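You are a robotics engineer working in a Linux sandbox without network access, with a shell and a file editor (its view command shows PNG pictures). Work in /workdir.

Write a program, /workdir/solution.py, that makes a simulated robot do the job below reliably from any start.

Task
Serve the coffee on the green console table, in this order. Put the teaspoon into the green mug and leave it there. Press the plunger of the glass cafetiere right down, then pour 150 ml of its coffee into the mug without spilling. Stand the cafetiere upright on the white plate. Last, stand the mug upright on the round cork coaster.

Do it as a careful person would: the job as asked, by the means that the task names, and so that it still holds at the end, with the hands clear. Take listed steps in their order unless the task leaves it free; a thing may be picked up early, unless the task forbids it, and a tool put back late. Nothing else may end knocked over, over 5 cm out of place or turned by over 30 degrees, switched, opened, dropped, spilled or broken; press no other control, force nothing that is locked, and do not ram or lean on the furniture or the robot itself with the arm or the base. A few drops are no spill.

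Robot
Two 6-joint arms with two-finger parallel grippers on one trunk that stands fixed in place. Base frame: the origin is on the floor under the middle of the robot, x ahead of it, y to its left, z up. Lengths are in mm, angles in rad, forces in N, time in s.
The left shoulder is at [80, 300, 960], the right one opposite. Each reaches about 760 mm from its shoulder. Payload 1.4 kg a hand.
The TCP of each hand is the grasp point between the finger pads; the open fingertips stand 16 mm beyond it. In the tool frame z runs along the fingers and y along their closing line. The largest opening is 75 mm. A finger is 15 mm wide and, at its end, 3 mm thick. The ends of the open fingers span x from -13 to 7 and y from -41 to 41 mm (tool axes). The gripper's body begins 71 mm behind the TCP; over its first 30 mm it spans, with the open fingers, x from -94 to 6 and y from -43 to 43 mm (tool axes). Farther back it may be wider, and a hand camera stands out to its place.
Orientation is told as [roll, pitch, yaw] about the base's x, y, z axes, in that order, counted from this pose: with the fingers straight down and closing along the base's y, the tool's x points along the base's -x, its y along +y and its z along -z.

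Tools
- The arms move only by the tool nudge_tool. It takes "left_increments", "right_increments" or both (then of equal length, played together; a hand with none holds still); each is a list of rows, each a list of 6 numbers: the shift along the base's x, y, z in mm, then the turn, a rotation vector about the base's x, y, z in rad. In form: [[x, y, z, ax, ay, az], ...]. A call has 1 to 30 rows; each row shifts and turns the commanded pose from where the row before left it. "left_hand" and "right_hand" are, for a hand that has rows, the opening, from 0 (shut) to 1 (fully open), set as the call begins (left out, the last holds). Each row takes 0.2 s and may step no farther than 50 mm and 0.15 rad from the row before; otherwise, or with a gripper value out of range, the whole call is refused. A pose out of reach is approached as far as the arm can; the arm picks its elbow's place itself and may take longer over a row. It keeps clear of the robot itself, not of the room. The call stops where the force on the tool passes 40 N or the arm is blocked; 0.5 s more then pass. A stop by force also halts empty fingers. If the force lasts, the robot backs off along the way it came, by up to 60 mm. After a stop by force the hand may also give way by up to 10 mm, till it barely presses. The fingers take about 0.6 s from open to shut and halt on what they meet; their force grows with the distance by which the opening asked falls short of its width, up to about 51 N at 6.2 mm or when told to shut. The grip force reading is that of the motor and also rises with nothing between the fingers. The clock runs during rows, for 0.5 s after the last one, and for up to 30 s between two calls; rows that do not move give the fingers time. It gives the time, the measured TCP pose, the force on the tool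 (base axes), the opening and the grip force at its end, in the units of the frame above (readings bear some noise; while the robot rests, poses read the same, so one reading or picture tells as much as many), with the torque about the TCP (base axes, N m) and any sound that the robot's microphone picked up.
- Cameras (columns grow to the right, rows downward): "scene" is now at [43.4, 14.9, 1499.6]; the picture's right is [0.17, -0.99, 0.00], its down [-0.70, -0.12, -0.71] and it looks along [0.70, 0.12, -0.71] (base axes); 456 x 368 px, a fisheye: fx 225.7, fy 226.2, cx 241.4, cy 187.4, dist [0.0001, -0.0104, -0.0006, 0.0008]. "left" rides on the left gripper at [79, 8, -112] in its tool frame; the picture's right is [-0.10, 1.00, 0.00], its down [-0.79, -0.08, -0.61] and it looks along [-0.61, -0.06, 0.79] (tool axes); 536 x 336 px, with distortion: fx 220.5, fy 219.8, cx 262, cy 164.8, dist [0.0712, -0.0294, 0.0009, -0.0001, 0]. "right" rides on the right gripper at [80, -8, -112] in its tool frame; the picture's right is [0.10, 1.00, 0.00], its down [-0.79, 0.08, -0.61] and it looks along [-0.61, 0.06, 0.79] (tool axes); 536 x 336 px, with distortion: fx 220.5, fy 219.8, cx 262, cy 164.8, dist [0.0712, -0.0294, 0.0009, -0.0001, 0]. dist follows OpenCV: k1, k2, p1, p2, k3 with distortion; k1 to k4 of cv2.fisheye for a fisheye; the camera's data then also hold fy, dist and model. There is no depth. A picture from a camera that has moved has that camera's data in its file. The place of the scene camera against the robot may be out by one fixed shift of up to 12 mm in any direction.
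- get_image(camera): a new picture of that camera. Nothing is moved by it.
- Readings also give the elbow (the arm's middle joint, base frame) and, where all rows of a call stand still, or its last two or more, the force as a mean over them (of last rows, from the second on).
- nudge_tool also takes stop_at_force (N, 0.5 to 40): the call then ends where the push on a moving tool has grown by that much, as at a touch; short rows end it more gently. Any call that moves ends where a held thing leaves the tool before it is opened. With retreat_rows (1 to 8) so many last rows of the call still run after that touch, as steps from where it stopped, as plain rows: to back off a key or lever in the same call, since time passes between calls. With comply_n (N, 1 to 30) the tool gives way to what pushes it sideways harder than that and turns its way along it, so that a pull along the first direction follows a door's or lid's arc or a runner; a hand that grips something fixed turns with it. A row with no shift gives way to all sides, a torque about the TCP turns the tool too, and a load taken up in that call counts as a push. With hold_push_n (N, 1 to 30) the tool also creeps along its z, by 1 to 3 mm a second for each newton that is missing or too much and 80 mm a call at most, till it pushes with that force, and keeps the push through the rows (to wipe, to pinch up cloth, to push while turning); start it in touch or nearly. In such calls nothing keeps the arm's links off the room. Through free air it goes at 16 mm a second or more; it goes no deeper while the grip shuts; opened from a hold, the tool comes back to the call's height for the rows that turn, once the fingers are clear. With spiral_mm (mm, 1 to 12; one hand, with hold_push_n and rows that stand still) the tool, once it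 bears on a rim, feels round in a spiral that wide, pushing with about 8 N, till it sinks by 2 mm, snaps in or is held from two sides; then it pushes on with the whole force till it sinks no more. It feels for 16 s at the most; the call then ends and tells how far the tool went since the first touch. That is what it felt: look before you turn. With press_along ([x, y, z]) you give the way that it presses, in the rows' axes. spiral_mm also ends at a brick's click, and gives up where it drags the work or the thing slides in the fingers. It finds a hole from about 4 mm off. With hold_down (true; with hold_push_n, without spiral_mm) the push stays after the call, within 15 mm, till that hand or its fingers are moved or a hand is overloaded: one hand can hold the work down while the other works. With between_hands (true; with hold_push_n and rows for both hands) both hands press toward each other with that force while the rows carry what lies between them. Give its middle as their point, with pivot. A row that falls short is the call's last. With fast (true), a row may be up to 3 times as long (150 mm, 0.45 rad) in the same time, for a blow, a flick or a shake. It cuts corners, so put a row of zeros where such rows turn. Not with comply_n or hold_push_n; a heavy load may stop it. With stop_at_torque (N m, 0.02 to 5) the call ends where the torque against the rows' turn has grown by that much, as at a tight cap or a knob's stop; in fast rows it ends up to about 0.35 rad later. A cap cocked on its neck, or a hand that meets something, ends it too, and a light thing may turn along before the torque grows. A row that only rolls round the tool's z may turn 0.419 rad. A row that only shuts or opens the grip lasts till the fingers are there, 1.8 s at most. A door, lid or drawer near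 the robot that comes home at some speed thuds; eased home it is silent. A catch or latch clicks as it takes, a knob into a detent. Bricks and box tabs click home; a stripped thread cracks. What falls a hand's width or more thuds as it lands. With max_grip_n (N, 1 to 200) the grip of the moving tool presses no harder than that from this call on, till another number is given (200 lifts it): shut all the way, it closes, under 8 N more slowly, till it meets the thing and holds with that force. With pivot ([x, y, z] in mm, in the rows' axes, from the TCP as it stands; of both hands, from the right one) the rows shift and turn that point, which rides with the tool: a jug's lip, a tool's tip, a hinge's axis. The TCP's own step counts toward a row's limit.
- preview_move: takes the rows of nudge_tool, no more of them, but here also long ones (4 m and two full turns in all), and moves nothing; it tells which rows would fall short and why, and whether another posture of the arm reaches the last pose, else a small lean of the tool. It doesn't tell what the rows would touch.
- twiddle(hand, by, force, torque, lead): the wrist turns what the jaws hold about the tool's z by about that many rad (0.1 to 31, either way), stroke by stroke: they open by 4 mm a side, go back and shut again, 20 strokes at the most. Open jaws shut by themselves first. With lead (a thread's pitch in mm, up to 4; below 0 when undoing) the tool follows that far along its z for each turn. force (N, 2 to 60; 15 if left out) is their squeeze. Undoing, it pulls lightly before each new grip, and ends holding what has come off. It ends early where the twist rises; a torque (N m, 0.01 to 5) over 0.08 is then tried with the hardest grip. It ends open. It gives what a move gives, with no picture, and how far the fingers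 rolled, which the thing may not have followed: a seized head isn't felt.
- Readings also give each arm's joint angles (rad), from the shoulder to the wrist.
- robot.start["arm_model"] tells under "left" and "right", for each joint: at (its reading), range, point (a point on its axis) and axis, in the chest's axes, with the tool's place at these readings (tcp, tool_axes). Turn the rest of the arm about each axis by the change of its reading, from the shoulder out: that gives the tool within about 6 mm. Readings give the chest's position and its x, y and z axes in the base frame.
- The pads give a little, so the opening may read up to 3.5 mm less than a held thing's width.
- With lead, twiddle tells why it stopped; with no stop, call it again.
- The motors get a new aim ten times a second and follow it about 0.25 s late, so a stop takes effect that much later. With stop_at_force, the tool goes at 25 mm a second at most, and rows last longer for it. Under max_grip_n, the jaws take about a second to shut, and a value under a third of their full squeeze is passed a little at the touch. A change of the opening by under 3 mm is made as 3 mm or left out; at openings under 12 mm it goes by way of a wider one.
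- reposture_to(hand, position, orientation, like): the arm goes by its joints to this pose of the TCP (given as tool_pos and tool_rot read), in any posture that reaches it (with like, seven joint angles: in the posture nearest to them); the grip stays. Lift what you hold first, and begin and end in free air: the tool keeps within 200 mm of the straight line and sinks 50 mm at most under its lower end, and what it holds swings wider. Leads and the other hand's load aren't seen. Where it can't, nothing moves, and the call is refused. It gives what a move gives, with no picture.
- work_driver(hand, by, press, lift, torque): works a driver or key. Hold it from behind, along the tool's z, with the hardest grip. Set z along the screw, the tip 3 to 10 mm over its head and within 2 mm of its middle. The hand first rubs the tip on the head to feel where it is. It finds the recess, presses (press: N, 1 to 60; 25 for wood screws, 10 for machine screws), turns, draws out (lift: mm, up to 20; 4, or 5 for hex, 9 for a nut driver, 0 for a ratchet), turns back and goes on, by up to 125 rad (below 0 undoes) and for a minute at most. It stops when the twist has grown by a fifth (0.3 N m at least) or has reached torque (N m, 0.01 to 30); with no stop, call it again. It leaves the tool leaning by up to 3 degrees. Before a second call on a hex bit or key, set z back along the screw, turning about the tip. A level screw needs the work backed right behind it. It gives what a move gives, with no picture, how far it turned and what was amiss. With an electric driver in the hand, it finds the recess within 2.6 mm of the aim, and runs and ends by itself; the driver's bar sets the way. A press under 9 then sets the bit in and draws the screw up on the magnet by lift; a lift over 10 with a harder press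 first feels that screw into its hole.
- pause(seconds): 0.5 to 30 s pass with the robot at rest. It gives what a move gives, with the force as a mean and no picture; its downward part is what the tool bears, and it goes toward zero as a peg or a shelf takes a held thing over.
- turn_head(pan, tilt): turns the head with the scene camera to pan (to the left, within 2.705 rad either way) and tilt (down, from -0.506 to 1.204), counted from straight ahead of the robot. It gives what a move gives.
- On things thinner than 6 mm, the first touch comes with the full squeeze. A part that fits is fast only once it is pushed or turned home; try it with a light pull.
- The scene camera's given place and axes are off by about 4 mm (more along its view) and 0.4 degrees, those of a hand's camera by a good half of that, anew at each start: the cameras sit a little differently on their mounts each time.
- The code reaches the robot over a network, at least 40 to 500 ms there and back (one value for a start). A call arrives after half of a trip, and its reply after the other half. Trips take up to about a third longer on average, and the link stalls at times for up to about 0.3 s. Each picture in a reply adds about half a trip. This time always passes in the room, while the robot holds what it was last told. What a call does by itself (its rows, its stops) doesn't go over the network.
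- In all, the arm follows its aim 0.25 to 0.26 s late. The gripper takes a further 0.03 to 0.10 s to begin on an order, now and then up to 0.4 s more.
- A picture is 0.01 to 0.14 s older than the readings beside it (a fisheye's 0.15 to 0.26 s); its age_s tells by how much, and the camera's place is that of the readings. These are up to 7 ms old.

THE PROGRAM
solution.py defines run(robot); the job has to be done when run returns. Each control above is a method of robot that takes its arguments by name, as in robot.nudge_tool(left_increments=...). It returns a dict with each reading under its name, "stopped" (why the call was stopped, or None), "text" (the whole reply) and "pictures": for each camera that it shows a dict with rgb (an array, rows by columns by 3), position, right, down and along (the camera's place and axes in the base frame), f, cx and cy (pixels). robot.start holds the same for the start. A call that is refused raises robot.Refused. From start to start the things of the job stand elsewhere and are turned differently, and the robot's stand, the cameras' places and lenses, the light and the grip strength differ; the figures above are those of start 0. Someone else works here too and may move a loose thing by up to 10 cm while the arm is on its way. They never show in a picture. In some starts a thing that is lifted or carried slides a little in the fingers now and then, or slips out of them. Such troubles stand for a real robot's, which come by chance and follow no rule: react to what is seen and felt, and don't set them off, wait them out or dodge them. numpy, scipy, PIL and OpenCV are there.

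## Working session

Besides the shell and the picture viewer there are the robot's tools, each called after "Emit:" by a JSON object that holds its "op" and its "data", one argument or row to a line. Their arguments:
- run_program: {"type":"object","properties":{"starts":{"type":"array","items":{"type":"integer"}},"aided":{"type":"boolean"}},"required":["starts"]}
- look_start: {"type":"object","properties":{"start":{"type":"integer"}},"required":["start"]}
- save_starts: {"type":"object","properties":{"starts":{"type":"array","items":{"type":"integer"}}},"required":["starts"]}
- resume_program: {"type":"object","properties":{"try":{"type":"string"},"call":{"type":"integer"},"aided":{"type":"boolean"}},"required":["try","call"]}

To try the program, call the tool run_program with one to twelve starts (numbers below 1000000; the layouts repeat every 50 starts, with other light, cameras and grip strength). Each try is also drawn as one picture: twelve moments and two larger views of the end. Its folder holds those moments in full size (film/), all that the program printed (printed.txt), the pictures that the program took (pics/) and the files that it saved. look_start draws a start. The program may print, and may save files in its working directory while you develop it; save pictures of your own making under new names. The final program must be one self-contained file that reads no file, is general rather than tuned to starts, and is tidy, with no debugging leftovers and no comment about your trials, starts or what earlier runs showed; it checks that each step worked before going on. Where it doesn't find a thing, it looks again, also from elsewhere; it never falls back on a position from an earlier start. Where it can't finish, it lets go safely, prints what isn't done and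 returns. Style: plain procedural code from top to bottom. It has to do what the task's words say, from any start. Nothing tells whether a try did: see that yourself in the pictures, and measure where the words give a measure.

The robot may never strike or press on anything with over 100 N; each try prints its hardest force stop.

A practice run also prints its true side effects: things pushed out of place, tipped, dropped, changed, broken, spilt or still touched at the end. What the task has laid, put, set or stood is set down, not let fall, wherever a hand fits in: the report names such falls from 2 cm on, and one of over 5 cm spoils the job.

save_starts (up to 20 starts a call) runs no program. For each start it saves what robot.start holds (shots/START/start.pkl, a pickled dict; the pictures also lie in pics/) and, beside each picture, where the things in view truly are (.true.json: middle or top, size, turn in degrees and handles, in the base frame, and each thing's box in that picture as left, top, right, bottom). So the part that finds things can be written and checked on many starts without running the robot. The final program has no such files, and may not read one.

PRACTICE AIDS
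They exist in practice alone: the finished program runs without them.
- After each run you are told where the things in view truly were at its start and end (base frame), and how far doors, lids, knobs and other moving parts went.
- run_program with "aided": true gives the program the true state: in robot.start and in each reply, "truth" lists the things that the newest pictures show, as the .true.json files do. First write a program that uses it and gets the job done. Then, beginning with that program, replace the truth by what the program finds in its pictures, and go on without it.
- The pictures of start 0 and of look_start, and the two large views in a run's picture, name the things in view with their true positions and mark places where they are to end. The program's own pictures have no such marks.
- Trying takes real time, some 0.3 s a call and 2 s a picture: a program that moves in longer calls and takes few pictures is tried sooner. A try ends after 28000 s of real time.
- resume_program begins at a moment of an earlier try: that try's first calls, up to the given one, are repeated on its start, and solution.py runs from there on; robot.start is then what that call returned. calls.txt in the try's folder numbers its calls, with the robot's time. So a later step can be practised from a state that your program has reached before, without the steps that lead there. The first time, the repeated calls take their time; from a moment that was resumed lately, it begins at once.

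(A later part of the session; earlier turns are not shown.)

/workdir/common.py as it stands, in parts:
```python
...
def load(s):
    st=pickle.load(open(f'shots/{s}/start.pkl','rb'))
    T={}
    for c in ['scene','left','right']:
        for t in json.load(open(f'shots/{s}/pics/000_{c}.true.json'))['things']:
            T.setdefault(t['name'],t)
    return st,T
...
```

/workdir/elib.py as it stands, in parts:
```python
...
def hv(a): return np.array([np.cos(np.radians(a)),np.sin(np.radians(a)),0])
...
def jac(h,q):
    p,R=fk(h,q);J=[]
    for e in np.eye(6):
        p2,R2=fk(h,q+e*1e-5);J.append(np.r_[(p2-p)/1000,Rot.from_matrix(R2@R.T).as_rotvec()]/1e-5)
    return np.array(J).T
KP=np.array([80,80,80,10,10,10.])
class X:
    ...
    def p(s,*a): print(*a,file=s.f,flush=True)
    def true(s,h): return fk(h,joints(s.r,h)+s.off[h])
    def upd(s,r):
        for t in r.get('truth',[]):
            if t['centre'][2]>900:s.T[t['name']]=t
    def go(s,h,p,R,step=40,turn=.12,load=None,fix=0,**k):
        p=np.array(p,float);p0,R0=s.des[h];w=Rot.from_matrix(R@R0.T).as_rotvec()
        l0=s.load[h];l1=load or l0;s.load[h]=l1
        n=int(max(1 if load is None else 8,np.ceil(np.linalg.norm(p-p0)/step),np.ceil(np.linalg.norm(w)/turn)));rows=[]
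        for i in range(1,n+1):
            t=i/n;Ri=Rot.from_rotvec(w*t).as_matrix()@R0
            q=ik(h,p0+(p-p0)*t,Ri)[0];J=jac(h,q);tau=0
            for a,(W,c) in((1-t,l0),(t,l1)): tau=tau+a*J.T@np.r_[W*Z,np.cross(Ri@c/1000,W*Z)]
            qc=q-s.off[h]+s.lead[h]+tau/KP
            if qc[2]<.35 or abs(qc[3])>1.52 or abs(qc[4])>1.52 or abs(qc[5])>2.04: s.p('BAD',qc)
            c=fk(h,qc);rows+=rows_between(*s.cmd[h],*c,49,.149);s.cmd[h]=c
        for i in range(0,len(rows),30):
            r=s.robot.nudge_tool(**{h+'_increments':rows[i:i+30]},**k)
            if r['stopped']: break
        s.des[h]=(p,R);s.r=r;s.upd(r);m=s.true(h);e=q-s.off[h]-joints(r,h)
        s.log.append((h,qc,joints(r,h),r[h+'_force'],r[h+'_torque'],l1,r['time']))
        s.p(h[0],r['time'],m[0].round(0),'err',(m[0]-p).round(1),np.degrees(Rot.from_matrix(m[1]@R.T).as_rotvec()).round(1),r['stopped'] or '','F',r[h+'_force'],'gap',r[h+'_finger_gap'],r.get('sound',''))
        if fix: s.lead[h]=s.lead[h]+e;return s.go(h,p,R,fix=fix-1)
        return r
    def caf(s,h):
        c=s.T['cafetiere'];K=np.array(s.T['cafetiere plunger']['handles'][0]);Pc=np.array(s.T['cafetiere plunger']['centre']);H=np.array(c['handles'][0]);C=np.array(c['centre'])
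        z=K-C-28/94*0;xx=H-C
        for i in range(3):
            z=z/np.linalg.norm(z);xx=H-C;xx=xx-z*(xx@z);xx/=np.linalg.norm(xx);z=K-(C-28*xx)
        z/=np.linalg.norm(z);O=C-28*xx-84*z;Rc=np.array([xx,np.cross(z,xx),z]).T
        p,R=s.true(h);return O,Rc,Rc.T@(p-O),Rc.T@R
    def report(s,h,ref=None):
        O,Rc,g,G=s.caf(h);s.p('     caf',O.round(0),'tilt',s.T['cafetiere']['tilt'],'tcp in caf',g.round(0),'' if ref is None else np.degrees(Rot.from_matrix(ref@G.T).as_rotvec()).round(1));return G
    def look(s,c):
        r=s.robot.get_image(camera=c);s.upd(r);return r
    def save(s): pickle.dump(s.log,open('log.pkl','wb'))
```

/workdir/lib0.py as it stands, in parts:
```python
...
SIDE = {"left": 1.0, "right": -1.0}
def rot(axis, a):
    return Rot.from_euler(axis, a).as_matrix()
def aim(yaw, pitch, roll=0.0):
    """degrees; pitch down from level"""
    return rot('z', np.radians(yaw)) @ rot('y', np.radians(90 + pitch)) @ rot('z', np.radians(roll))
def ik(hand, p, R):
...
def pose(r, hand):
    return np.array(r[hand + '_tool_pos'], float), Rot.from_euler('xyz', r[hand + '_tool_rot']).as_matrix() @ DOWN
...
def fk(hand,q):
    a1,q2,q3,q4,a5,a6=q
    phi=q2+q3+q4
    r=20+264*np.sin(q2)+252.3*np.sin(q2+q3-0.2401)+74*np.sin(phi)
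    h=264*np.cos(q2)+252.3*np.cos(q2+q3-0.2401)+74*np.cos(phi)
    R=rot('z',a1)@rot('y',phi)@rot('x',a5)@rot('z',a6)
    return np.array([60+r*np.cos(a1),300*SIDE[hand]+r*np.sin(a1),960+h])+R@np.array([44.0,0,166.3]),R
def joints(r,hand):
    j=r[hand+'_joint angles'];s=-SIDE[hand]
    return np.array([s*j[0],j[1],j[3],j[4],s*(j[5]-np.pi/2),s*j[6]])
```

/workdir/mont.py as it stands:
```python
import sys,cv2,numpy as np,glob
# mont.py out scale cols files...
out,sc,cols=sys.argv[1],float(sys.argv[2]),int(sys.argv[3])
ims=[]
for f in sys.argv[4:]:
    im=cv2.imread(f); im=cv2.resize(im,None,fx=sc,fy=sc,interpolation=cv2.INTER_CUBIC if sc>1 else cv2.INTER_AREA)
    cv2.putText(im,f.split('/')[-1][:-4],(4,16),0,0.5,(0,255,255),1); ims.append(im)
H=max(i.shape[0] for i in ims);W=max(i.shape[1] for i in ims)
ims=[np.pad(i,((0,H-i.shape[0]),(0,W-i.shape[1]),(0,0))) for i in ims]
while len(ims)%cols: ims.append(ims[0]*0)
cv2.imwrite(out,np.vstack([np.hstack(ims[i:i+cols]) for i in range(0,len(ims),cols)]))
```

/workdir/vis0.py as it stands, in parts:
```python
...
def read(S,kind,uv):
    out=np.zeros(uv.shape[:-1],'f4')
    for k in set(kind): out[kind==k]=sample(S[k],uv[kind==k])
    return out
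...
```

```bash
cd /workdir; tail -n +2 runs/017*/log.txt | cut -c1-150 | paste - - | cut -c1-130
```

```text
39.2 12.8 51.1 None	     caf [587. -36. 983.] tilt 6 tcp in caf [93. -2. 75.] [-0.3 -0.5  0.3]
40.0 30.6 5.6 None	     caf [587. -85. 958.] tilt 37 tcp in caf [96. -6. 80.] [-13.3 -31.1  -7.7]
41.1 31.3 0.0 None	     caf [533. -39. 968.] tilt 92 tcp in caf [-17. 204. -22.] [  16.4 -108.3  -66.6]
42.2 0.0 39.0 None	     caf [481. -11. 968.] tilt 92 tcp in caf [-231.   73.   31.] [  67.1 -117.3 -109.9]
43.3 0.0 39.4 None	     caf [482. -12. 968.] tilt 92 tcp in caf [-228.   80.   29.] [  65.6 -117.8 -108.8]
44.4 0.0 39.0 None	     caf [482. -12. 968.] tilt 92 tcp in caf [-228.   80.   29.] [  65.6 -117.8 -108.8]
45.5 0.0 38.9 None	     caf [482. -12. 968.] tilt 92 tcp in caf [-228.   80.   29.] [  65.6 -117.7 -108.7]
46.5 0.0 39.0 None	     caf [482. -12. 968.] tilt 92 tcp in caf [-228.   80.   29.] [  65.6 -117.7 -108.7]
47.6 0.0 38.8 None	     caf [482. -12. 968.] tilt 92 tcp in caf [-228.   80.   29.] [  65.6 -117.7 -108.7]
48.7 0.0 39.0 None	     caf [482. -12. 968.] tilt 92 tcp in caf [-228.   80.   29.] [  65.6 -117.8 -108.6]
49.8 0.0 39.1 None	     caf [482. -12. 968.] tilt 92 tcp in caf [-229.   81.   29.] [  65.6 -117.9 -108.5]
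50.9 0.0 38.6 None	     caf [482. -12. 968.] tilt 92 tcp in caf [-229.   81.   29.] [  65.6 -117.9 -108.5]
52.0 0.0 38.5 None	     caf [482. -12. 968.] tilt 92 tcp in caf [-229.   81.   29.] [  65.6 -117.9 -108.5]
53.1 0.0 39.4 None	     caf [481. -11. 968.] tilt 92 tcp in caf [-233.   75.   30.] [  67.1 -117.6 -109.3]
```

```bash
cd /workdir
python - <<'EOF'
s=open('/workdir/elib.py').read()
s=s.replace("        s.des[h]=(p,R);s.r=r;s.upd(r);m=s.true(h);e=q-s.off[h]-joints(r,h)\n","        s.des[h]=(p,R);s.r=r;s.upd(r);m=s.true(h);e=q-s.off[h]-joints(r,h);lag=np.linalg.norm(s.cmd[h][0]-pose(r,h)[0]).round(0)\n        if r['stopped']: s.cmd[h]=pose(r,h);s.des[h]=m;s.lead[h]=np.zeros(6);s.load[h]=(0,np.zeros(3));fix=0\n")
s=s.replace("r['stopped'] or '','F',r[h+'_force'],'gap',r[h+'_finger_gap'],r.get('sound',''))","(r['stopped'] or '')[:60],'lag',lag,'Fz',r[h+'_force'][2],'gap',r[h+'_finger_gap'],r[h+'_gripper_force'],r.get('sound',''))")
s=s.replace("s.p('     caf',O.round(0),'tilt'","s.p('     caf',O.round(0),'yaw',s.T['cafetiere']['yaw'],'pl',s.T['cafetiere plunger']['now'],'tilt'")
open('/workdir/elib.py','w').write(s)
EOF
cat > e1.py <<'EOF'
def run(robot):
    x=X(robot,22);go=x.go;h='right';O0=np.zeros(3)
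    go(h,x.des[h][0]+[-10,0,110],aim(0,75))
    K=np.array(x.T['cafetiere plunger']['handles'][0]);R=aim(28,8)
    go(h,[350,-200,1230],aim(28,20),right_hand=.7)
    go(h,K-60*R[:,2],R,fix=1);go(h,K,R,fix=1)
    go(h,K,R,right_hand=0);go(h,K,R)
    K=K-116*Z
    go(h,K,R,step=10,load=(-4,O0));go(h,K,R,load=(0,O0));x.report(h)
    for a,b in[(28,-10),(45,-10)]:
        go(h,K,aim(a,8));go(h,K,aim(a,8),right_hand=0);x.report(h)
        go(h,K,aim(b,8),turn=.05);x.report(h)
        go(h,K,aim(b,8),right_hand=.6)
    go(h,K-[100,0,-20],aim(0,8));x.look('scene')
    O,Rc,_,_=x.caf(h);hd=x.T['cafetiere']['yaw'];yaw=hd+90
    R=aim(yaw,5,90);G=O+60*hv(hd)+6*hv(yaw)+141*Z
    go(h,G-90*hv(yaw),R,right_hand=.55,fix=1);x.look(h)
    go(h,G-35*hv(yaw),R,15,fix=1);x.look(h);go(h,G,R,8,fix=1);x.report(h);x.look(h)
    go(h,G,R,right_hand=0);go(h,G,R);ref=x.report(h);x.look(h)
    com=R.T@(O+70*Z+8*hv(hd)-G)
    go(h,G,R,load=(8,com));x.report(h,ref)
    go(h,G+60*Z,R,10);x.report(h,ref);x.look('scene')
    ax=np.cross(hv(hd),Z)
    for t in(0,50):
        Q=Rot.from_rotvec(ax*np.radians(t)).as_matrix();P=G+(60+t*1.3)*Z
        go(h,P,Q@R,10,.05);x.report(h,ref)
        for n in(10,1):
            go(h,P,Q@R,right_hand=0,max_grip_n=n);x.report(h,ref)
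            x.r=robot.pause(seconds=1);x.upd(x.r);x.p(x.r[h+'_finger_gap']);x.report(h,ref);x.look(h)
        go(h,P,Q@R,right_hand=0,max_grip_n=200);go(h,P,Q@R);x.report(h,ref);x.look(h)
    x.save()
EOF
cat lib0.py elib.py e1.py > solution.py
```

```text
(no output)
```

Emit:
{"op": "run_program", "data": {
  "starts": [22],
  "aided": true
}}

```text
start 22: the program ran to its end; ended at 67 s after 55 calls; force stops 0; side effects: cafetiere tipped; cafetiere is still touched; picture: runs/018_start22/film.png
truly, at the start (base frame, mm): teaspoon middle [430.0, 80.0, 919.0], turned -90.0 degrees; green mug middle [638.0, 123.0, 962.0], turned 81.0 degrees; cafetiere plunger middle [536.0, -88.0, 1115.0], slid to 0.2 (shut 0.0, open 118.0); cafetiere middle [564.0, -85.0, 996.0], turned 6.0 degrees; side plate middle [502.0, -282.0, 922.0], turned -99.0 degrees; coaster middle [469.0, 385.0, 915.0], turned -95.0 degrees; left console drawer middle [547.0, 176.0, 808.0], slid to 0.0 (shut 0.0, open 270.0); middle console drawer middle [547.0, -140.0, 808.0], slid to 0.0 (shut 0.0, open 270.0); right console drawer middle [547.0, -457.0, 808.0], slid to 0.0 (shut 0.0, open 270.0); cafetiere lid middle [536.0, -88.0, 1094.0], turned 6.0 degrees; colander middle [590.0, 195.0, 604.0], turned -145.0 degrees; mixing bowl middle [590.0, 195.0, 578.0], turned -180.0 degrees; blender dial middle [641.0, -568.0, 986.0], turned to 0.0 degrees (shut 0.0, open 90.0)
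truly, at the end (base frame, mm): teaspoon middle [430.0, 80.0, 919.0], turned -90.0 degrees; green mug middle [638.0, 123.0, 962.0], turned 81.0 degrees; cafetiere plunger middle [540.0, -143.0, 1025.0], slid to 117.3 (shut 0.0, open 118.0); cafetiere middle [548.0, -161.0, 1044.0], turned -65.0 degrees; side plate middle [502.0, -282.0, 922.0], turned -99.0 degrees; coaster middle [469.0, 385.0, 915.0], turned -95.0 degrees; cafetiere lid middle [517.0, -74.0, 1087.0], turned -65.0 degrees; egg middle [735.0, -58.0, 968.0], turned 180.0 degrees; cream cookbook middle [738.0, -299.0, 1039.0], turned -180.0 degrees; wine bottle middle [785.0, -205.0, 1072.0], turned -130.0 degrees; recipe notebook middle [757.0, -272.0, 1014.0], turned -180.0 degrees; white cookbook middle [737.0, -326.0, 1041.0], turned -180.0 degrees; egg middle [735.0, -3.0, 968.0], turned 180.0 degrees; wine cap middle [785.0, -205.0, 1222.0], turned -130.0 degrees; left console drawer middle [547.0, 176.0, 808.0], slid to 0.0 (shut 0.0, open 270.0); egg middle [789.0, -113.0, 968.0], turned -180.0 degrees
truly, parts that move: cafetiere plunger slides from 0 (shut) to 118 (open) mm: 0.2 at the start, 0.2 to 117.3 on the way, 117.3 at the end; left console drawer slides from 0 (shut) to 270 (open) mm: 0 at the start, 0 to 0 on the way, 0 at the end; middle console drawer slides from 0 (shut) to 270 (open) mm: 0 at the start, 0 to 0 on the way, 0 at the end; right console drawer slides from 0 (shut) to 270 (open) mm: 0 at the start, 0 to 0 on the way, 0 at the end; blender dial turns from 0 (shut) to 90 (open) degrees: 0 at the start, 0 to 0 on the way, 0 at the end
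```

```bash
cd /workdir; tail -n +7 runs/018*/log.txt | cut -c1-150; ls runs/018*/pics/*.png
```

```text
r 8.9 [ 538.  -87. 1242.] err [2.4 1.1 2.7] [ 0.6 -0.3 -0.2]  lag 3.0 Fz 0.6 gap 24.0 59.0 
r 9.7 [ 538.  -87. 1242.] err [2.4 1.1 2.7] [ 0.6 -0.3 -0.2]  lag 3.0 Fz 0.1 gap 24.0 58.7 
r 12.7 [ 540.  -86. 1134.] err [ 4.3  1.9 11.1] [ 0.9 -1.4 -0.4]  lag 53.0 Fz 5.2 gap 24.0 59.5 
r 14.9 [ 540.  -86. 1134.] err [ 4.5  2.  11.3] [ 1.1 -1.5 -0.4]  lag 8.0 Fz 1.9 gap 24.0 59.2 
     caf [535. -87. 912.] yaw 6.0 pl 107.2 tilt 1 tcp in caf [  2.  -0. 222.] 
r 15.7 [ 540.  -86. 1134.] err [ 4.4  2.  10.9] [ 1.  -1.4 -0.4]  lag 8.0 Fz 1.6 gap 24.0 58.7 
r 16.4 [ 540.  -86. 1134.] err [ 4.4  2.  10.9] [ 1.  -1.4 -0.4]  lag 8.0 Fz 1.1 gap 24.0 59.2 
     caf [535. -87. 912.] yaw 6.0 pl 107.2 tilt 1 tcp in caf [  2.  -0. 222.] 
r 19.8 [ 542.  -87. 1132.] err [5.8 1.4 9.3] [ 0.5 -1.7  1. ]  lag 8.0 Fz -1.0 gap 24.0 59.3 
     caf [539. -86. 912.] yaw -31.0 pl 110.7 tilt 0 tcp in caf [  2.   2. 220.] 
r 20.8 [ 540.  -86. 1129.] err [3.5 2.4 5.8] [ 0.6 -1.   0.7]  lag 4.0 Fz -2.1 gap 45.1 0.1 
r 23.0 [ 538.  -85. 1129.] err [1.5 2.7 5.8] [ 0.8 -0.8 -0. ]  lag 4.0 Fz -1.6 gap 45.1 0.1 
r 24.0 [ 541.  -88. 1129.] err [ 5.2 -0.3  5.8] [ 0.6 -0.7 -0.7]  lag 5.0 Fz 0.2 gap 24.3 58.7 
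     caf [539. -86. 912.] yaw -31.0 pl 110.8 tilt 0 tcp in caf [  3.  -0. 217.] 
r 28.6 [ 539.  -85. 1126.] err [2.6 3.5 3.4] [ 0.5 -0.5  0.8]  lag 2.0 Fz 0.3 gap 24.3 58.9 
     caf [536. -84. 912.] yaw -82.0 pl 114.2 tilt 0 tcp in caf [ -0.   2. 214.] 
r 29.5 [ 539.  -85. 1128.] err [2.6 3.4 4.8] [ 0.7 -0.9  0.7]  lag 3.0 Fz 0.7 gap 45.1 0.0 
r 30.7 [ 442.  -83. 1150.] err [6.  4.7 7.4] [ 1.5 -1.   0.1]  lag 5.0 Fz 3.2 gap 45.1 0.1 
r 34.3 [ 465. -151. 1062.] err [4.2 3.4 9.2] [ 0.3 -1.1  0.2]  lag 5.0 Fz -0.9 gap 41.3 0.1 
r 35.0 [ 462. -155. 1052.] err [ 0.9 -0.4 -1.1] [ 0.1 -0.1 -0.2]  lag 3.0 Fz 0.0 gap 41.3 0.0 
r 36.5 [ 513. -149. 1045.] err [-2.6 -2.1 -8.4] [-0.2  1.1 -0.4]  lag 5.0 Fz 1.2 gap 41.3 0.1 
r 37.3 [ 516. -146. 1054.] err [0.4 0.9 1.3] [ 0.3 -0.2  0.3]  lag 3.0 Fz -0.8 gap 41.3 0.0 
r 38.9 [ 550. -143. 1058.] err [ 0.  -0.2  5.2] [ 0.5 -0.9  0.2]  lag 3.0 Fz 0.7 gap 41.3 0.0 
r 39.7 [ 550. -143. 1053.] err [ 0.4 -0.2  0.3] [ 0.  -0.1  0.2]  lag 4.0 Fz 3.1 gap 41.3 0.0 
     caf [536. -84. 912.] yaw -82.0 pl 114.3 tilt 0 tcp in caf [ 59.   6. 142.] 
r 40.8 [ 550. -143. 1045.] err [-0.  -0.3 -7.9] [-0.6  1.6  0.2]  lag 6.0 Fz 0.2 gap 12.7 58.8 
r 41.5 [ 550. -143. 1045.] err [-0.  -0.3 -7.9] [-0.6  1.6  0.2]  lag 6.0 Fz 0.3 gap 12.7 58.7 
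     caf [536. -85. 912.] yaw -82.0 pl 114.3 tilt 0 tcp in caf [ 59.   6. 133.] 
r 43.8 [ 550. -142. 1049.] err [-0.1  0.3 -4.1] [0.  1.  0.2]  lag 98.0 Fz -7.0 gap 12.7 59.0 
     caf [538. -85. 912.] yaw -83.0 pl 114.3 tilt 0 tcp in caf [ 58.   6. 137.] [-0.  -0.5 -0.9]
r 46.1 [ 548. -146. 1055.] err [ -1.9  -4.1 -58.3] [-4.8  9.5 -0.5] stopped in row 6 (right hand): the arm was blocked; the comm lag 155.0 Fz -0.5 gap
     caf [517. -99. 920.] yaw -83.0 pl 117.1 tilt 8 tcp in caf [ 56.   6. 135.] [ 0.8  0.9 -0.1]
r 48.0 [ 549. -145. 1057.] err [ -0.7  -3.  -56.5] [-4.2  8.7 -0.3]  lag 56.0 Fz -7.1 gap 12.7 58.4 
     caf [ 521. -100.  918.] yaw -83.0 pl 117.1 tilt 8 tcp in caf [ 56.   6. 137.] [ 0.9 -0.1 -0.2]
r 49.2 [ 549. -145. 1057.] err [ -0.8  -2.5 -56. ] [-4.2  8.6 -0.2]  lag 55.0 Fz -6.0 gap 13.0 13.2 
     caf [521. -99. 919.] yaw -82.0 pl 117.2 tilt 8 tcp in caf [ 56.   6. 137.] [ 1.1 -0.2 -0.4]
13.2
     caf [521. -99. 919.] yaw -82.0 pl 117.2 tilt 8 tcp in caf [ 56.   6. 137.] [ 1.  -0.2 -0.4]
r 52.2 [ 549. -141. 1061.] err [ -0.6   0.9 -52.4] [-3.3  7.8  0.4]  lag 52.0 Fz -3.7 gap 15.7 6.9 
     caf [ 531. -104.  918.] yaw -75.0 pl 117.2 tilt 8 tcp in caf [ 59.   7. 136.] [ 6.6 -5.8  5.7]
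16.5
     caf [ 531. -106.  919.] yaw -73.0 pl 117.2 tilt 9 tcp in caf [ 61.   7. 136.] [ 7.  -7.7  8.3]
r 55.1 [ 549. -142. 1055.] err [ -1.   -0.1 -58.3] [-4.6  8.7  0.3]  lag 58.0 Fz -6.5 gap 12.7 54.2 
r 55.9 [ 549. -142. 1055.] err [ -1.   -0.1 -58.3] [-4.6  8.7  0.3]  lag 58.0 Fz -6.5 gap 12.7 54.1 
     caf [524. -95. 916.] yaw -80.0 pl 117.2 tilt 5 tcp in caf [ 57.   7. 137.] [4.  0.2 2. ]
r 60.1 [ 552. -142. 1105.] err [  1.6   0.3 -72.7] [-2.2 13.   4.5]  lag 73.0 Fz -12.2 gap 12.7 53.7 
     caf [ 539. -209.  970.] yaw -59.0 pl 117.2 tilt 49 tcp in caf [ 63.   6. 138.] [4.1 0.6 2.1]
r 61.0 [ 551. -142. 1104.] err [  0.8  -0.1 -74. ] [-2.7 13.4  4.5]  lag 74.0 Fz -13.8 gap 13.0 12.5 
     caf [ 559. -206.  968.] yaw -65.0 pl 117.2 tilt 49 tcp in caf [ 63.   5. 137.] [11.4 -0.3 -1.4]
13.0
     caf [ 559. -204.  968.] yaw -65.0 pl 117.2 tilt 49 tcp in caf [ 63.   5. 136.] [11.8 -0.  -1.7]
r 63.4 [ 551. -143. 1104.] err [  0.7  -0.5 -74.4] [-2.7 13.5  4.4]  lag 73.0 Fz -10.7 gap 13.0 6.0 
     caf [ 560. -204.  968.] yaw -65.0 pl 117.2 tilt 49 tcp in caf [ 63.   5. 136.] [12.1 -0.2 -1.4]
13.0
     caf [ 560. -204.  968.] yaw -65.0 pl 117.3 tilt 49 tcp in caf [ 63.   5. 136.] [12.1 -0.2 -1.4]
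r 65.8 [ 551. -143. 1104.] err [  0.7  -0.5 -74.4] [-2.7 13.5  4.4]  lag 73.0 Fz -10.9 gap 12.7 59.0 
r 66.6 [ 551. -143. 1104.] err [  0.7  -0.5 -74.4] [-2.7 13.5  4.4]  lag 73.0 Fz -11.1 gap 12.7 59.0 
     caf [ 560. -204.  968.] yaw -65.0 pl 117.3 tilt 49 tcp in caf [ 63.   5. 136.] [12.1 -0.2 -1.4]
runs/018_start22/pics/000_left.png
runs/018_start22/pics/000_right.png
runs/018_start22/pics/000_scene.png
runs/018_start22/pics/024_scene.png
runs/018_start22/pics/027_right.png
runs/018_start22/pics/031_right.png
runs/018_start22/pics/034_right.png
runs/018_start22/pics/038_right.png
runs/018_start22/pics/041_scene.png
runs/018_start22/pics/045_right.png
runs/018_start22/pics/049_right.png
runs/018_start22/pics/052_right.png
runs/018_start22/pics/057_right.png
runs/018_start22/pics/060_right.png
runs/018_start22/pics/064_right.png
```

```bash
cd /workdir
cd runs/018_start22/pics; python /workdir/mont.py /workdir/v/a.png 1.2 2 027_right.png 034_right.png 038_right.png 060_right.png
```

```text
(no output)
```

View /workdir/v/a.png

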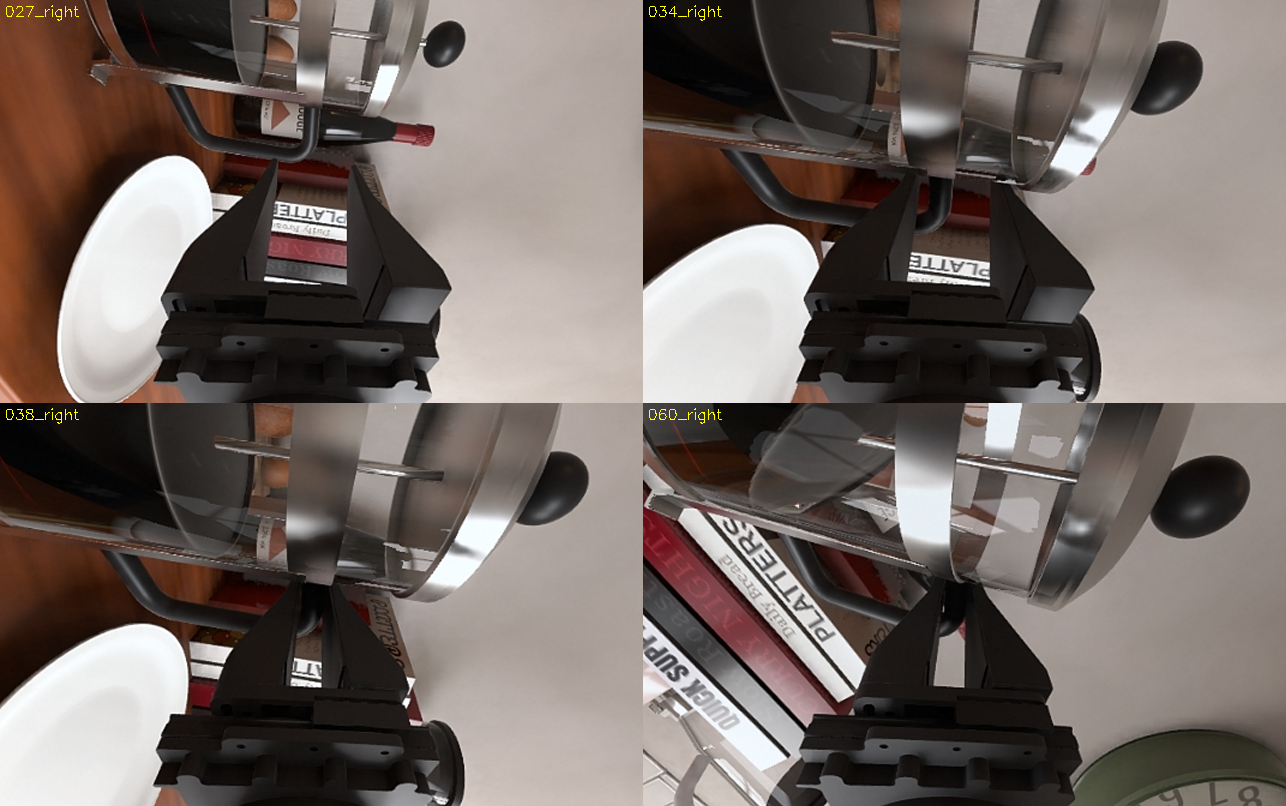

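```bash
cd /workdir; cat > srch.py <<'EOF'
exec(open('lib0.py').read());exec(open('elib.py').read())
import itertools
h='right';W=9.0
def grip(kind,s,th,al):
    if kind=='side':
        R=aim(90*s+al*s,th);d=np.interp(th,[15,30],[31,22]);zt=np.interp(th,[15,30],[74,58])
        return R,np.array([96,0,zt])+d*hv(90*s)-R@[5,0,16]
    sg=1 if kind=='top' else -1
    R=aim(90*s,th,90*s*sg)@rot('y',np.radians(al))
    return R,np.array([60 if sg>0 else 80,0,135.])+6*R[:,2]
def state(O,Rc,G,w=W):
    R=Rc@G[0];p=O+Rc@G[1];q,d=ik(h,p,R);J=jac(h,q);c=O+Rc@[3,0,75]-p
    dq=J.T@np.r_[w*Z,np.cross(c/1000,w*Z)]/KP;qc=q+dq
    ok=d<495 and qc[2]>.5 and max(abs(q[3]),abs(qc[3]),abs(q[4]),abs(qc[4]))<1.45 and max(abs(q[5]),abs(qc[5]))<1.95
    low=min((p+R@np.array(v))[2] for v in[(97,0,-112),(97,0,-137),(-94,40,-60),(-94,-40,-60),(-44,0,-166)])-912
    return np.linalg.norm(fk(h,qc)[0]-p),ok,low,q
def pour(M,hd,t):
    Rc=rot('z',np.radians(hd))@rot('y',-np.radians(t));return M+20*hv(hd)+(125+max(0,60-t)*1.0)*Z-Rc@[-46,0,167],Rc
if __name__=='__main__':
  for kind,th,al in[('side',15,0),('side',30,0),('top',30,0),('top',45,0),('top',60,0),('top',45,20),('top',45,-20),('out',30,0),('out',45,0),('out',60,0)]:
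   for s in(1,-1):
    G=grip(kind,s,th,al);res=[]
    for M in[(480,0),(480,100),(540,-60),(540,40),(600,0),(600,100)]:
      best=(999,0)
      for hd in range(-180,180,10):
        S=[state(*pour(np.r_[M,912.],hd,t),G) for t in(45,75)]
        if all(a[1] and a[2]>10 for a in S): best=min(best,(round(max(a[0] for a in S)),hd))
      res.append(best)
    pl=[]
    for M in[(420,-340),(560,-200),(565,-330),(510,-150)]:
      best=(999,0)
      for hd in range(-180,180,10):
        a=state(np.r_[M,935.],rot('z',np.radians(hd)),G,7.5)
        if a[1]: best=min(best,(round(a[0]),hd))
      pl.append(best)
    f=lambda L:' '.join('%3d@%4d'%b for b in L)
    print('%-4s'%kind,th,'%3d'%al,'%2d'%s,f(res),'|',f(pl))
EOF
time python srch.py
```

```text
side 15   0  1  54@-100  50@-100  55@-110  49@-110  60@-110  84@ -90 |  30@ -60  43@ -30  42@ -40  39@ -20
side 15   0 -1  43@-180  47@-170  46@ 170  50@-180  58@ 170  89@ 160 |  29@  40  43@  50  43@  40  39@  60
side 30   0  1  56@ -90  53@ -90  57@-100  52@-100  62@-100 999@   0 |  31@ -50  45@ -40  43@-170  40@-150
side 30   0 -1  58@ 160  61@ 170  49@ 160  53@ 170  71@ 150 999@   0 |  31@  30  42@-180  45@ 160  40@  60
top  30   0  1  68@ -90  77@ -80  69@-100  76@ -90  87@ -90 999@   0 |  35@ -60  48@ -40  49@ -60  44@ -30
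top  30   0 -1  70@ 160  74@ 170  73@ 150  77@ 160  85@ 150 999@   0 |  35@  50  50@  70  48@  50  45@  70
top  45   0  1  64@ -80  82@ -60  64@ -90  81@ -70 999@   0 999@   0 |  33@ -50  51@ -60  49@ -70  43@ -40
top  45   0 -1  65@ 150  79@ 150  68@ 140  81@ 140 999@   0 999@   0 |  33@  40  50@  80  52@  70  44@  80
top  60   0  1  64@ -60 999@   0 999@   0 999@   0 999@   0 999@   0 |  29@ -60  49@ -80  51@-100  42@ -60
top  60   0 -1  65@ 130 999@   0 999@   0 999@   0 999@   0 999@   0 |  29@  40  52@ 110  50@  90  43@ 100
top  45  20  1  69@ -70 999@   0 999@   0 999@   0 999@   0 999@   0 |  37@ -90  49@ -70  50@ -90  46@ -60
top  45  20 -1  69@ 140 999@   0 999@   0 999@   0 999@   0 999@   0 |  37@  60  52@ 100  49@  80  46@ 100
top  45 -20  1  68@ -70  66@ -70  69@ -80  65@ -80  75@ -80 999@   0 |  31@ -30  53@ -40  50@ -50  44@ -20
top  45 -20 -1  70@ 140  74@ 150  73@ 130  66@ 150  73@ 140 999@   0 |  31@   0  51@  60  49@  40  42@  50
out  30   0  1 999@   0 999@   0 999@   0 999@   0 999@   0 999@   0 |  28@-160  40@-140  38@-160  35@-140
out  30   0 -1 999@   0 999@   0 999@   0 999@   0 999@   0 999@   0 |  28@ 150  38@ 170  39@ 150  35@-180
out  45   0  1 999@   0 999@   0 999@   0 999@   0 999@   0 999@   0 |  26@-160  37@-140  39@-150  36@-130
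out  45   0 -1 999@   0 999@   0 999@   0 999@   0 999@   0 999@   0 |  25@ 150  38@ 160  36@ 150  35@ 170
out  60   0  1 999@   0 999@   0 999@   0 999@   0 999@   0 999@   0 |  23@-160  40@-120  41@-130  35@-120
out  60   0 -1 999@   0 999@   0 999@   0 999@   0 999@   0 999@   0 |  22@ 150  41@ 140  38@ 130  34@ 160
real	0m12.933s
user	0m13.020s
sys	0m0.044s
```

```bash
cd /workdir
cat > t.py <<'EOF'
from common import *
for s in range(50):
    st,T=load(s);c=T['cafetiere'];a=np.array(T['cafetiere plunger']['handles'][0][:2]);m=T['green mug'];M=np.array(m['centre'][:2])-20.5*np.array([np.cos(np.radians(m['yaw'])),np.sin(np.radians(m['yaw']))])
    d=T['middle console drawer'];ax=np.array(d['axis'][:2]);ang=np.degrees(np.arctan2(-ax[1],-ax[0]));dc=np.array(d['centre'][:2])
    Q=np.array([-ax,[ax[1],-ax[0]]]);tc=lambda p:(Q@(np.array(p[:2])-dc)+[547,-140]).round(0).astype(int)
    print(s,'ang',ang.round(0),'sh',(dc-[547,-140]).astype(int),'caf',tc(a),int(c['yaw']),'mug',tc(M),'d',int(np.linalg.norm(M-a)),'pl',tc(T['side plate']['centre']),'co',tc(T['coaster']['centre']),end=' | ' if s%2==0 else '\n')
EOF
python t.py | sed 's/  */ /g; s/\[ /[/g'
```

```text
0 ang -0.0 sh [0 0] caf [584 -28] -86 mug [600 178] d 206 pl [484 -310] co [450 291] | 1 ang -0.0 sh [0 -50] caf [526 -77] -19 mug [566 60] d 142 pl [488 -292] co [537 222]
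2 ang -0.0 sh [50 -50] caf [579 -60] 67 mug [522 169] d 236 pl [484 -275] co [583 352] | 3 ang -0.0 sh [50 -50] caf [528 -40] -16 mug [584 132] d 181 pl [510 -250] co [566 389]
4 ang -0.0 sh [50 50] caf [500 -64] -5 mug [525 104] d 170 pl [510 -250] co [542 249] | 5 ang -0.0 sh [50 0] caf [515 -40] 12 mug [582 160] d 210 pl [483 -320] co [544 305]
6 ang -0.0 sh [0 -50] caf [535 -14] -47 mug [545 117] d 131 pl [510 -239] co [578 275] | 7 ang -0.0 sh [50 0] caf [464 -54] -15 mug [587 110] d 205 pl [482 -294] co [616 297]
8 ang -0.0 sh [0 50] caf [552 -50] 88 mug [578 141] d 193 pl [490 -313] co [460 374] | 9 ang -0.0 sh [0 0] caf [605 -59] -82 mug [614 185] d 244 pl [504 -344] co [569 314]Traceback (most recent call last):
  File "/workdir/t.py", line 4, in <module>
    d=T['middle console drawer'];ax=np.array(d['axis'][:2]);ang=np.degrees(np.arctan2(-ax[1],-ax[0]));dc=np.array(d['centre'][:2])
      ~^^^^^^^^^^^^^^^^^^^^^^^^^
KeyError: 'middle console drawer'
```

```bash
cd /workdir; cat > t.py <<'EOF'
from common import *
ref={'middle console drawer':(547,-140),'left console drawer':(547,176),'right console drawer':(547,-457),'colander':(590,195),'mixing bowl':(590,195)}
out=[]
for s in range(50):
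    st,T=load(s);c=T['cafetiere'];a=np.array(T['cafetiere plunger']['handles'][0][:2]);m=T['green mug'];M=np.array(m['centre'][:2])-20.5*np.array([np.cos(np.radians(m['yaw'])),np.sin(np.radians(m['yaw']))])
    k=[n for n in ref if n in T];sh=np.array(T[k[0]]['centre'][:2])-ref[k[0]] if k else np.array([999,999])
    out.append('%d:sh%d,%d c%d,%d/%d d%d p%d'%(s,*sh,*(a-sh),c['yaw'],np.linalg.norm(M-a),np.linalg.norm(a-T['side plate']['centre'][:2])))
print('; '.join(out))
EOF
python t.py
```

```text
0:sh0,0 c584,-28/-86 d206 p299; 1:sh0,-50 c526,-77/-19 d142 p218; 2:sh50,-50 c579,-60/67 d236 p235; 3:sh50,-50 c528,-40/-16 d181 p210; 4:sh50,50 c500,-64/-5 d170 p186; 5:sh50,0 c515,-40/12 d210 p281; 6:sh0,-50 c535,-14/-47 d131 p226; 7:sh50,0 c464,-54/-15 d205 p240; 8:sh0,50 c552,-50/88 d193 p270; 9:sh0,0 c605,-59/-82 d244 p302; 10:sh-50,0 c484,-54/-173 d174 p285; 11:sh0,-50 c601,-33/-131 d173 p282; 12:sh0,-50 c528,-59/-4 d155 p191; 13:sh0,-100 c605,-37/-127 d264 p272; 14:sh50,-50 c620,-52/172 d160 p268; 15:sh0,0 c618,-58/-164 d135 p249; 16:sh50,-50 c478,-48/-11 d232 p278; 17:sh50,0 c538,-69/-170 d162 p226; 18:sh0,0 c565,-66/27 d183 p231; 19:sh50,-50 c553,-18/-44 d156 p263; 20:sh50,50 c496,-113/93 d204 p175; 21:sh50,50 c579,-67/0 d159 p338; 22:sh0,0 c536,-88/6 d214 p196; 23:sh50,50 c553,-7/-53 d152 p352; 24:sh50,-50 c560,-21/0 d169 p259; 25:sh50,-50 c583,7/-76 d116 p277; 26:sh0,0 c546,-4/-30 d161 p343; 27:sh-50,50 c520,-50/-90 d156 p254; 28:sh0,-50 c553,-62/-18 d146 p286; 29:sh50,50 c520,-50/-90 d154 p224; 30:sh50,50 c427,-117/12 d243 p206; 31:sh50,0 c482,-75/-173 d210 p200; 32:sh50,-50 c537,-87/89 d213 p224; 33:sh0,-50 c565,-84/-127 d191 p245; 34:sh50,50 c555,-61/17 d166 p265; 35:sh0,0 c489,-64/-7 d248 p225; 36:sh0,0 c546,-68/107 d217 p263; 37:sh0,50 c520,-50/-90 d137 p264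; 38:sh50,0 c555,-30/-4 d162 p313; 39:sh0,0 c534,-47/28 d165 p270; 40:sh0,100 c620,-2/-141 d140 p271; 41:sh0,0 c612,-86/97 d200 p231; 42:sh0,0 c558,-107/164 d224 p199; 43:sh50,-50 c481,-46/-134 d258 p269; 44:sh50,50 c520,-50/-90 d197 p304; 45:sh50,0 c604,-41/-156 d166 p229; 46:sh0,0 c607,-87/117 d251 p241; 47:sh0,0 c589,-18/-156 d170 p293; 48:sh0,-50 c560,-61/-6 d156 p221; 49:sh0,0 c578,-68/116 d185 p218
```

```bash
cd /workdir; cat > e1.py <<'EOF'
def run(robot):
    x=X(robot,0);go=x.go;h='left';O0=np.zeros(3)
    go(h,x.des[h][0]+[-10,0,110],aim(0,75))
    R=aim(-13,45);M=np.array([600,178,912.]);G=M+41*hv(77)+92*Z
    go(h,G-60*R[:,2]+20*Z,R,right_hand=None) if 0 else go(h,G-60*R[:,2]+20*Z,R,left_hand=.5,fix=1);x.look(h)
    go(h,G,R,10,fix=1);go(h,G,R,left_hand=0);go(h,G,R);x.look(h)
    com=R.T@(M+45*Z-G);go(h,G+25*Z,R,load=(3.3,com));x.p(x.T['green mug']);D=np.array([-70,-75,0])
    go(h,G+25*Z+D,R,12);x.p(x.T['green mug']);go(h,G+D,R,load=(0,com));go(h,G+D,R,left_hand=.5);go(h,G+D-70*R[:,2]+20*Z,R,15);x.p(x.T['green mug'])
    m=x.T['green mug'];M=np.array(m['centre'])-20.5*hv(m['yaw'])-50*Z
    go(h,[350,250,1150],aim(-20,35))
    h='right';go(h,x.des[h][0]+[-10,0,110],aim(0,75))
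    K=np.array(x.T['cafetiere plunger']['handles'][0]);R=aim(28,8)
    go(h,[350,-200,1230],aim(28,20),right_hand=.7)
    go(h,K-60*R[:,2],R,fix=1);go(h,K,R,fix=1)
    go(h,K,R,right_hand=0);go(h,K,R)
    K=K-118*Z
    go(h,K,R,step=6,load=(-4,O0));x.report(h);x.r=robot.pause(seconds=2);x.upd(x.r);x.report(h);go(h,K,R,load=(0,O0));x.report(h)
    go(h,K,aim(14,8),turn=.05);go(h,K,aim(14,8),right_hand=.6);go(h,K-[120,30,-20],aim(0,8))
    O,Rc,_,_=x.caf(h);hd=x.T['cafetiere']['yaw'];yaw=hd+90
    R=aim(yaw,18);G=O+95*hv(hd)+11*hv(yaw)+72*Z
    go(h,G-90*hv(yaw)+20*Z,R,right_hand=.55,fix=1);x.look(h)
    go(h,G-35*hv(yaw),R,15,fix=1);go(h,G,R,8,fix=1);x.report(h);x.look(h)
    go(h,G,R,right_hand=0);go(h,G,R);ref=x.report(h);x.look(h)
    O,Rc,g,Gc=x.caf(h);com=Gc.T@(np.array([3,0,75])-g)
    def at(t,O=None,lift=0):
        Rc=rot('z',np.radians(-97))@rot('y',-np.radians(t))
        if O is None: O=M+22*hv(-97)+(127+max(0,60-t)*1.1)*Z-Rc@[-46,0,167]
        return O+Rc@g,Rc@Gc
    go(h,G+20*Z,R,load=(8.7,com));x.report(h,ref)
    go(h,*at(0,M+165*hv(-97)+20*Z),10);x.report(h,ref)
    for t in(20,40,55): go(h,*at(t),10,.05);x.report(h,ref)
    go(h,*at(55),fix=1);x.report(h,ref)
    RL=aim(-20,22,-90);C=M+[-120,10,100+165];go('left',C-RL@[79,8,-112],RL,left_hand=0,fix=1);x.look('left');x.look('scene');x.look(h)
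    for t in np.arange(58,76,1.5):
        go(h,*at(t),10,.05);x.r=robot.pause(seconds=2);x.upd(x.r);x.report(h,ref);x.look('left');x.p([(k,v) for n in('green mug','cafetiere') for k,v in x.T[n].items() if k not in('name','centre','size','yaw','box','handles','foot_top_z')])
    x.look('scene');x.look(h)
    go(h,*at(50),10,.05);x.look('left')
    x.save()
EOF
cat lib0.py elib.py e1.py > solution.py; python - <<'EOF'
exec(open('/workdir/lib0.py').read())
M=np.array([530,103,912.])
for yaw,pi,ro in[(-20,22,-90),(-20,22,90)]:
    RL=aim(yaw,pi,ro);C=M+[-120,10,265];p=C-RL@[79,8,-112];print(p,ik('left',p,RL),RL[:,0])
EOF
```

```text
[ 537.418  150.694 1142.462] (array([-0.158,  0.043,  1.731,  0.187,  0.177, -1.498]), np.float64(379.3679036174518)) [-0.342 -0.94  -0.   ]
[ 477.746    4.272 1127.627] (array([-0.834,  0.168,  1.641,  0.19 , -0.447,  1.376]), np.float64(394.7919278990829)) [ 0.342  0.94  -0.   ]
```

Emit:
{"op": "run_program", "data": {
  "starts": [0],
  "aided": true
}}

```text
start 0: the program ran to its end; ended at 115 s after 92 calls; force stops 0; side effects: cafetiere tipped; cafetiere is still touched; picture: runs/019_start0/film.png
truly, at the start (base frame, mm): teaspoon middle [416.0, 47.0, 919.0], turned 84.0 degrees; green mug middle [620.0, 174.0, 962.0], turned -12.0 degrees; cafetiere plunger middle [584.0, -28.0, 1115.0], slid to 0.2 (shut 0.0, open 118.0); cafetiere middle [586.0, -56.0, 996.0], turned -86.0 degrees; side plate middle [484.0, -310.0, 922.0], turned -84.0 degrees; coaster middle [450.0, 291.0, 915.0], turned -129.0 degrees; right console drawer middle [547.0, -457.0, 808.0], slid to 0.0 (shut 0.0, open 270.0); left console drawer middle [547.0, 176.0, 808.0], slid to 0.0 (shut 0.0, open 270.0); middle console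 drawer middle [547.0, -140.0, 808.0], slid to 0.0 (shut 0.0, open 270.0); blender dial middle [641.0, -568.0, 986.0], turned to 0.0 degrees (shut 0.0, open 90.0); colander middle [590.0, 195.0, 604.0], turned -145.0 degrees; mixing bowl middle [590.0, 195.0, 578.0], turned -180.0 degrees
truly, at the end (base frame, mm): teaspoon middle [416.0, 47.0, 919.0], turned 84.0 degrees; green mug middle [545.0, 105.0, 962.0], turned -7.0 degrees; cafetiere plunger middle [520.0, 0.0, 1040.0], slid to 118.0 (shut 0.0, open 118.0); cafetiere middle [516.0, -19.0, 1060.0], turned -103.0 degrees; side plate middle [484.0, -310.0, 922.0], turned -84.0 degrees; coaster middle [450.0, 291.0, 915.0], turned -129.0 degrees; cafetiere lid middle [525.0, 75.0, 1100.0], turned -103.0 degrees; egg middle [735.0, -58.0, 968.0], turned 180.0 degrees; egg middle [735.0, -3.0, 968.0], turned 180.0 degrees; middle console drawer middle [547.0, -140.0, 808.0], slid to 0.0 (shut 0.0, open 270.0); egg middle [789.0, -58.0, 968.0], turned -180.0 degrees; egg middle [789.0, -113.0, 968.0], turned -180.0 degrees; wine bottle middle [785.0, -205.0, 1072.0], turned -130.0 degrees; egg rack middle [762.0, 25.0, 933.0], turned -180.0 degrees; cream cookbook middle [738.0, -299.0, 1039.0], turned -180.0 degrees; wine cap middle [785.0, -205.0, 1222.0], turned -130.0 degrees
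truly, parts that move: cafetiere plunger slides from 0 (shut) to 118 (open) mm: 0.2 at the start, 0.2 to 118 on the way, 118 at the end; right console drawer slides from 0 (shut) to 270 (open) mm: 0 at the start, 0 to 0 on the way, 0 at the end; left console drawer slides from 0 (shut) to 270 (open) mm: 0 at the start, 0 to 0 on the way, 0 at the end; middle console drawer slides from 0 (shut) to 270 (open) mm: 0 at the start, 0 to 0 on the way, 0 at the end; blender dial turns from 0 (shut) to 90 (open) degrees: 0 at the start, 0 to 0 on the way, 0 at the end
```

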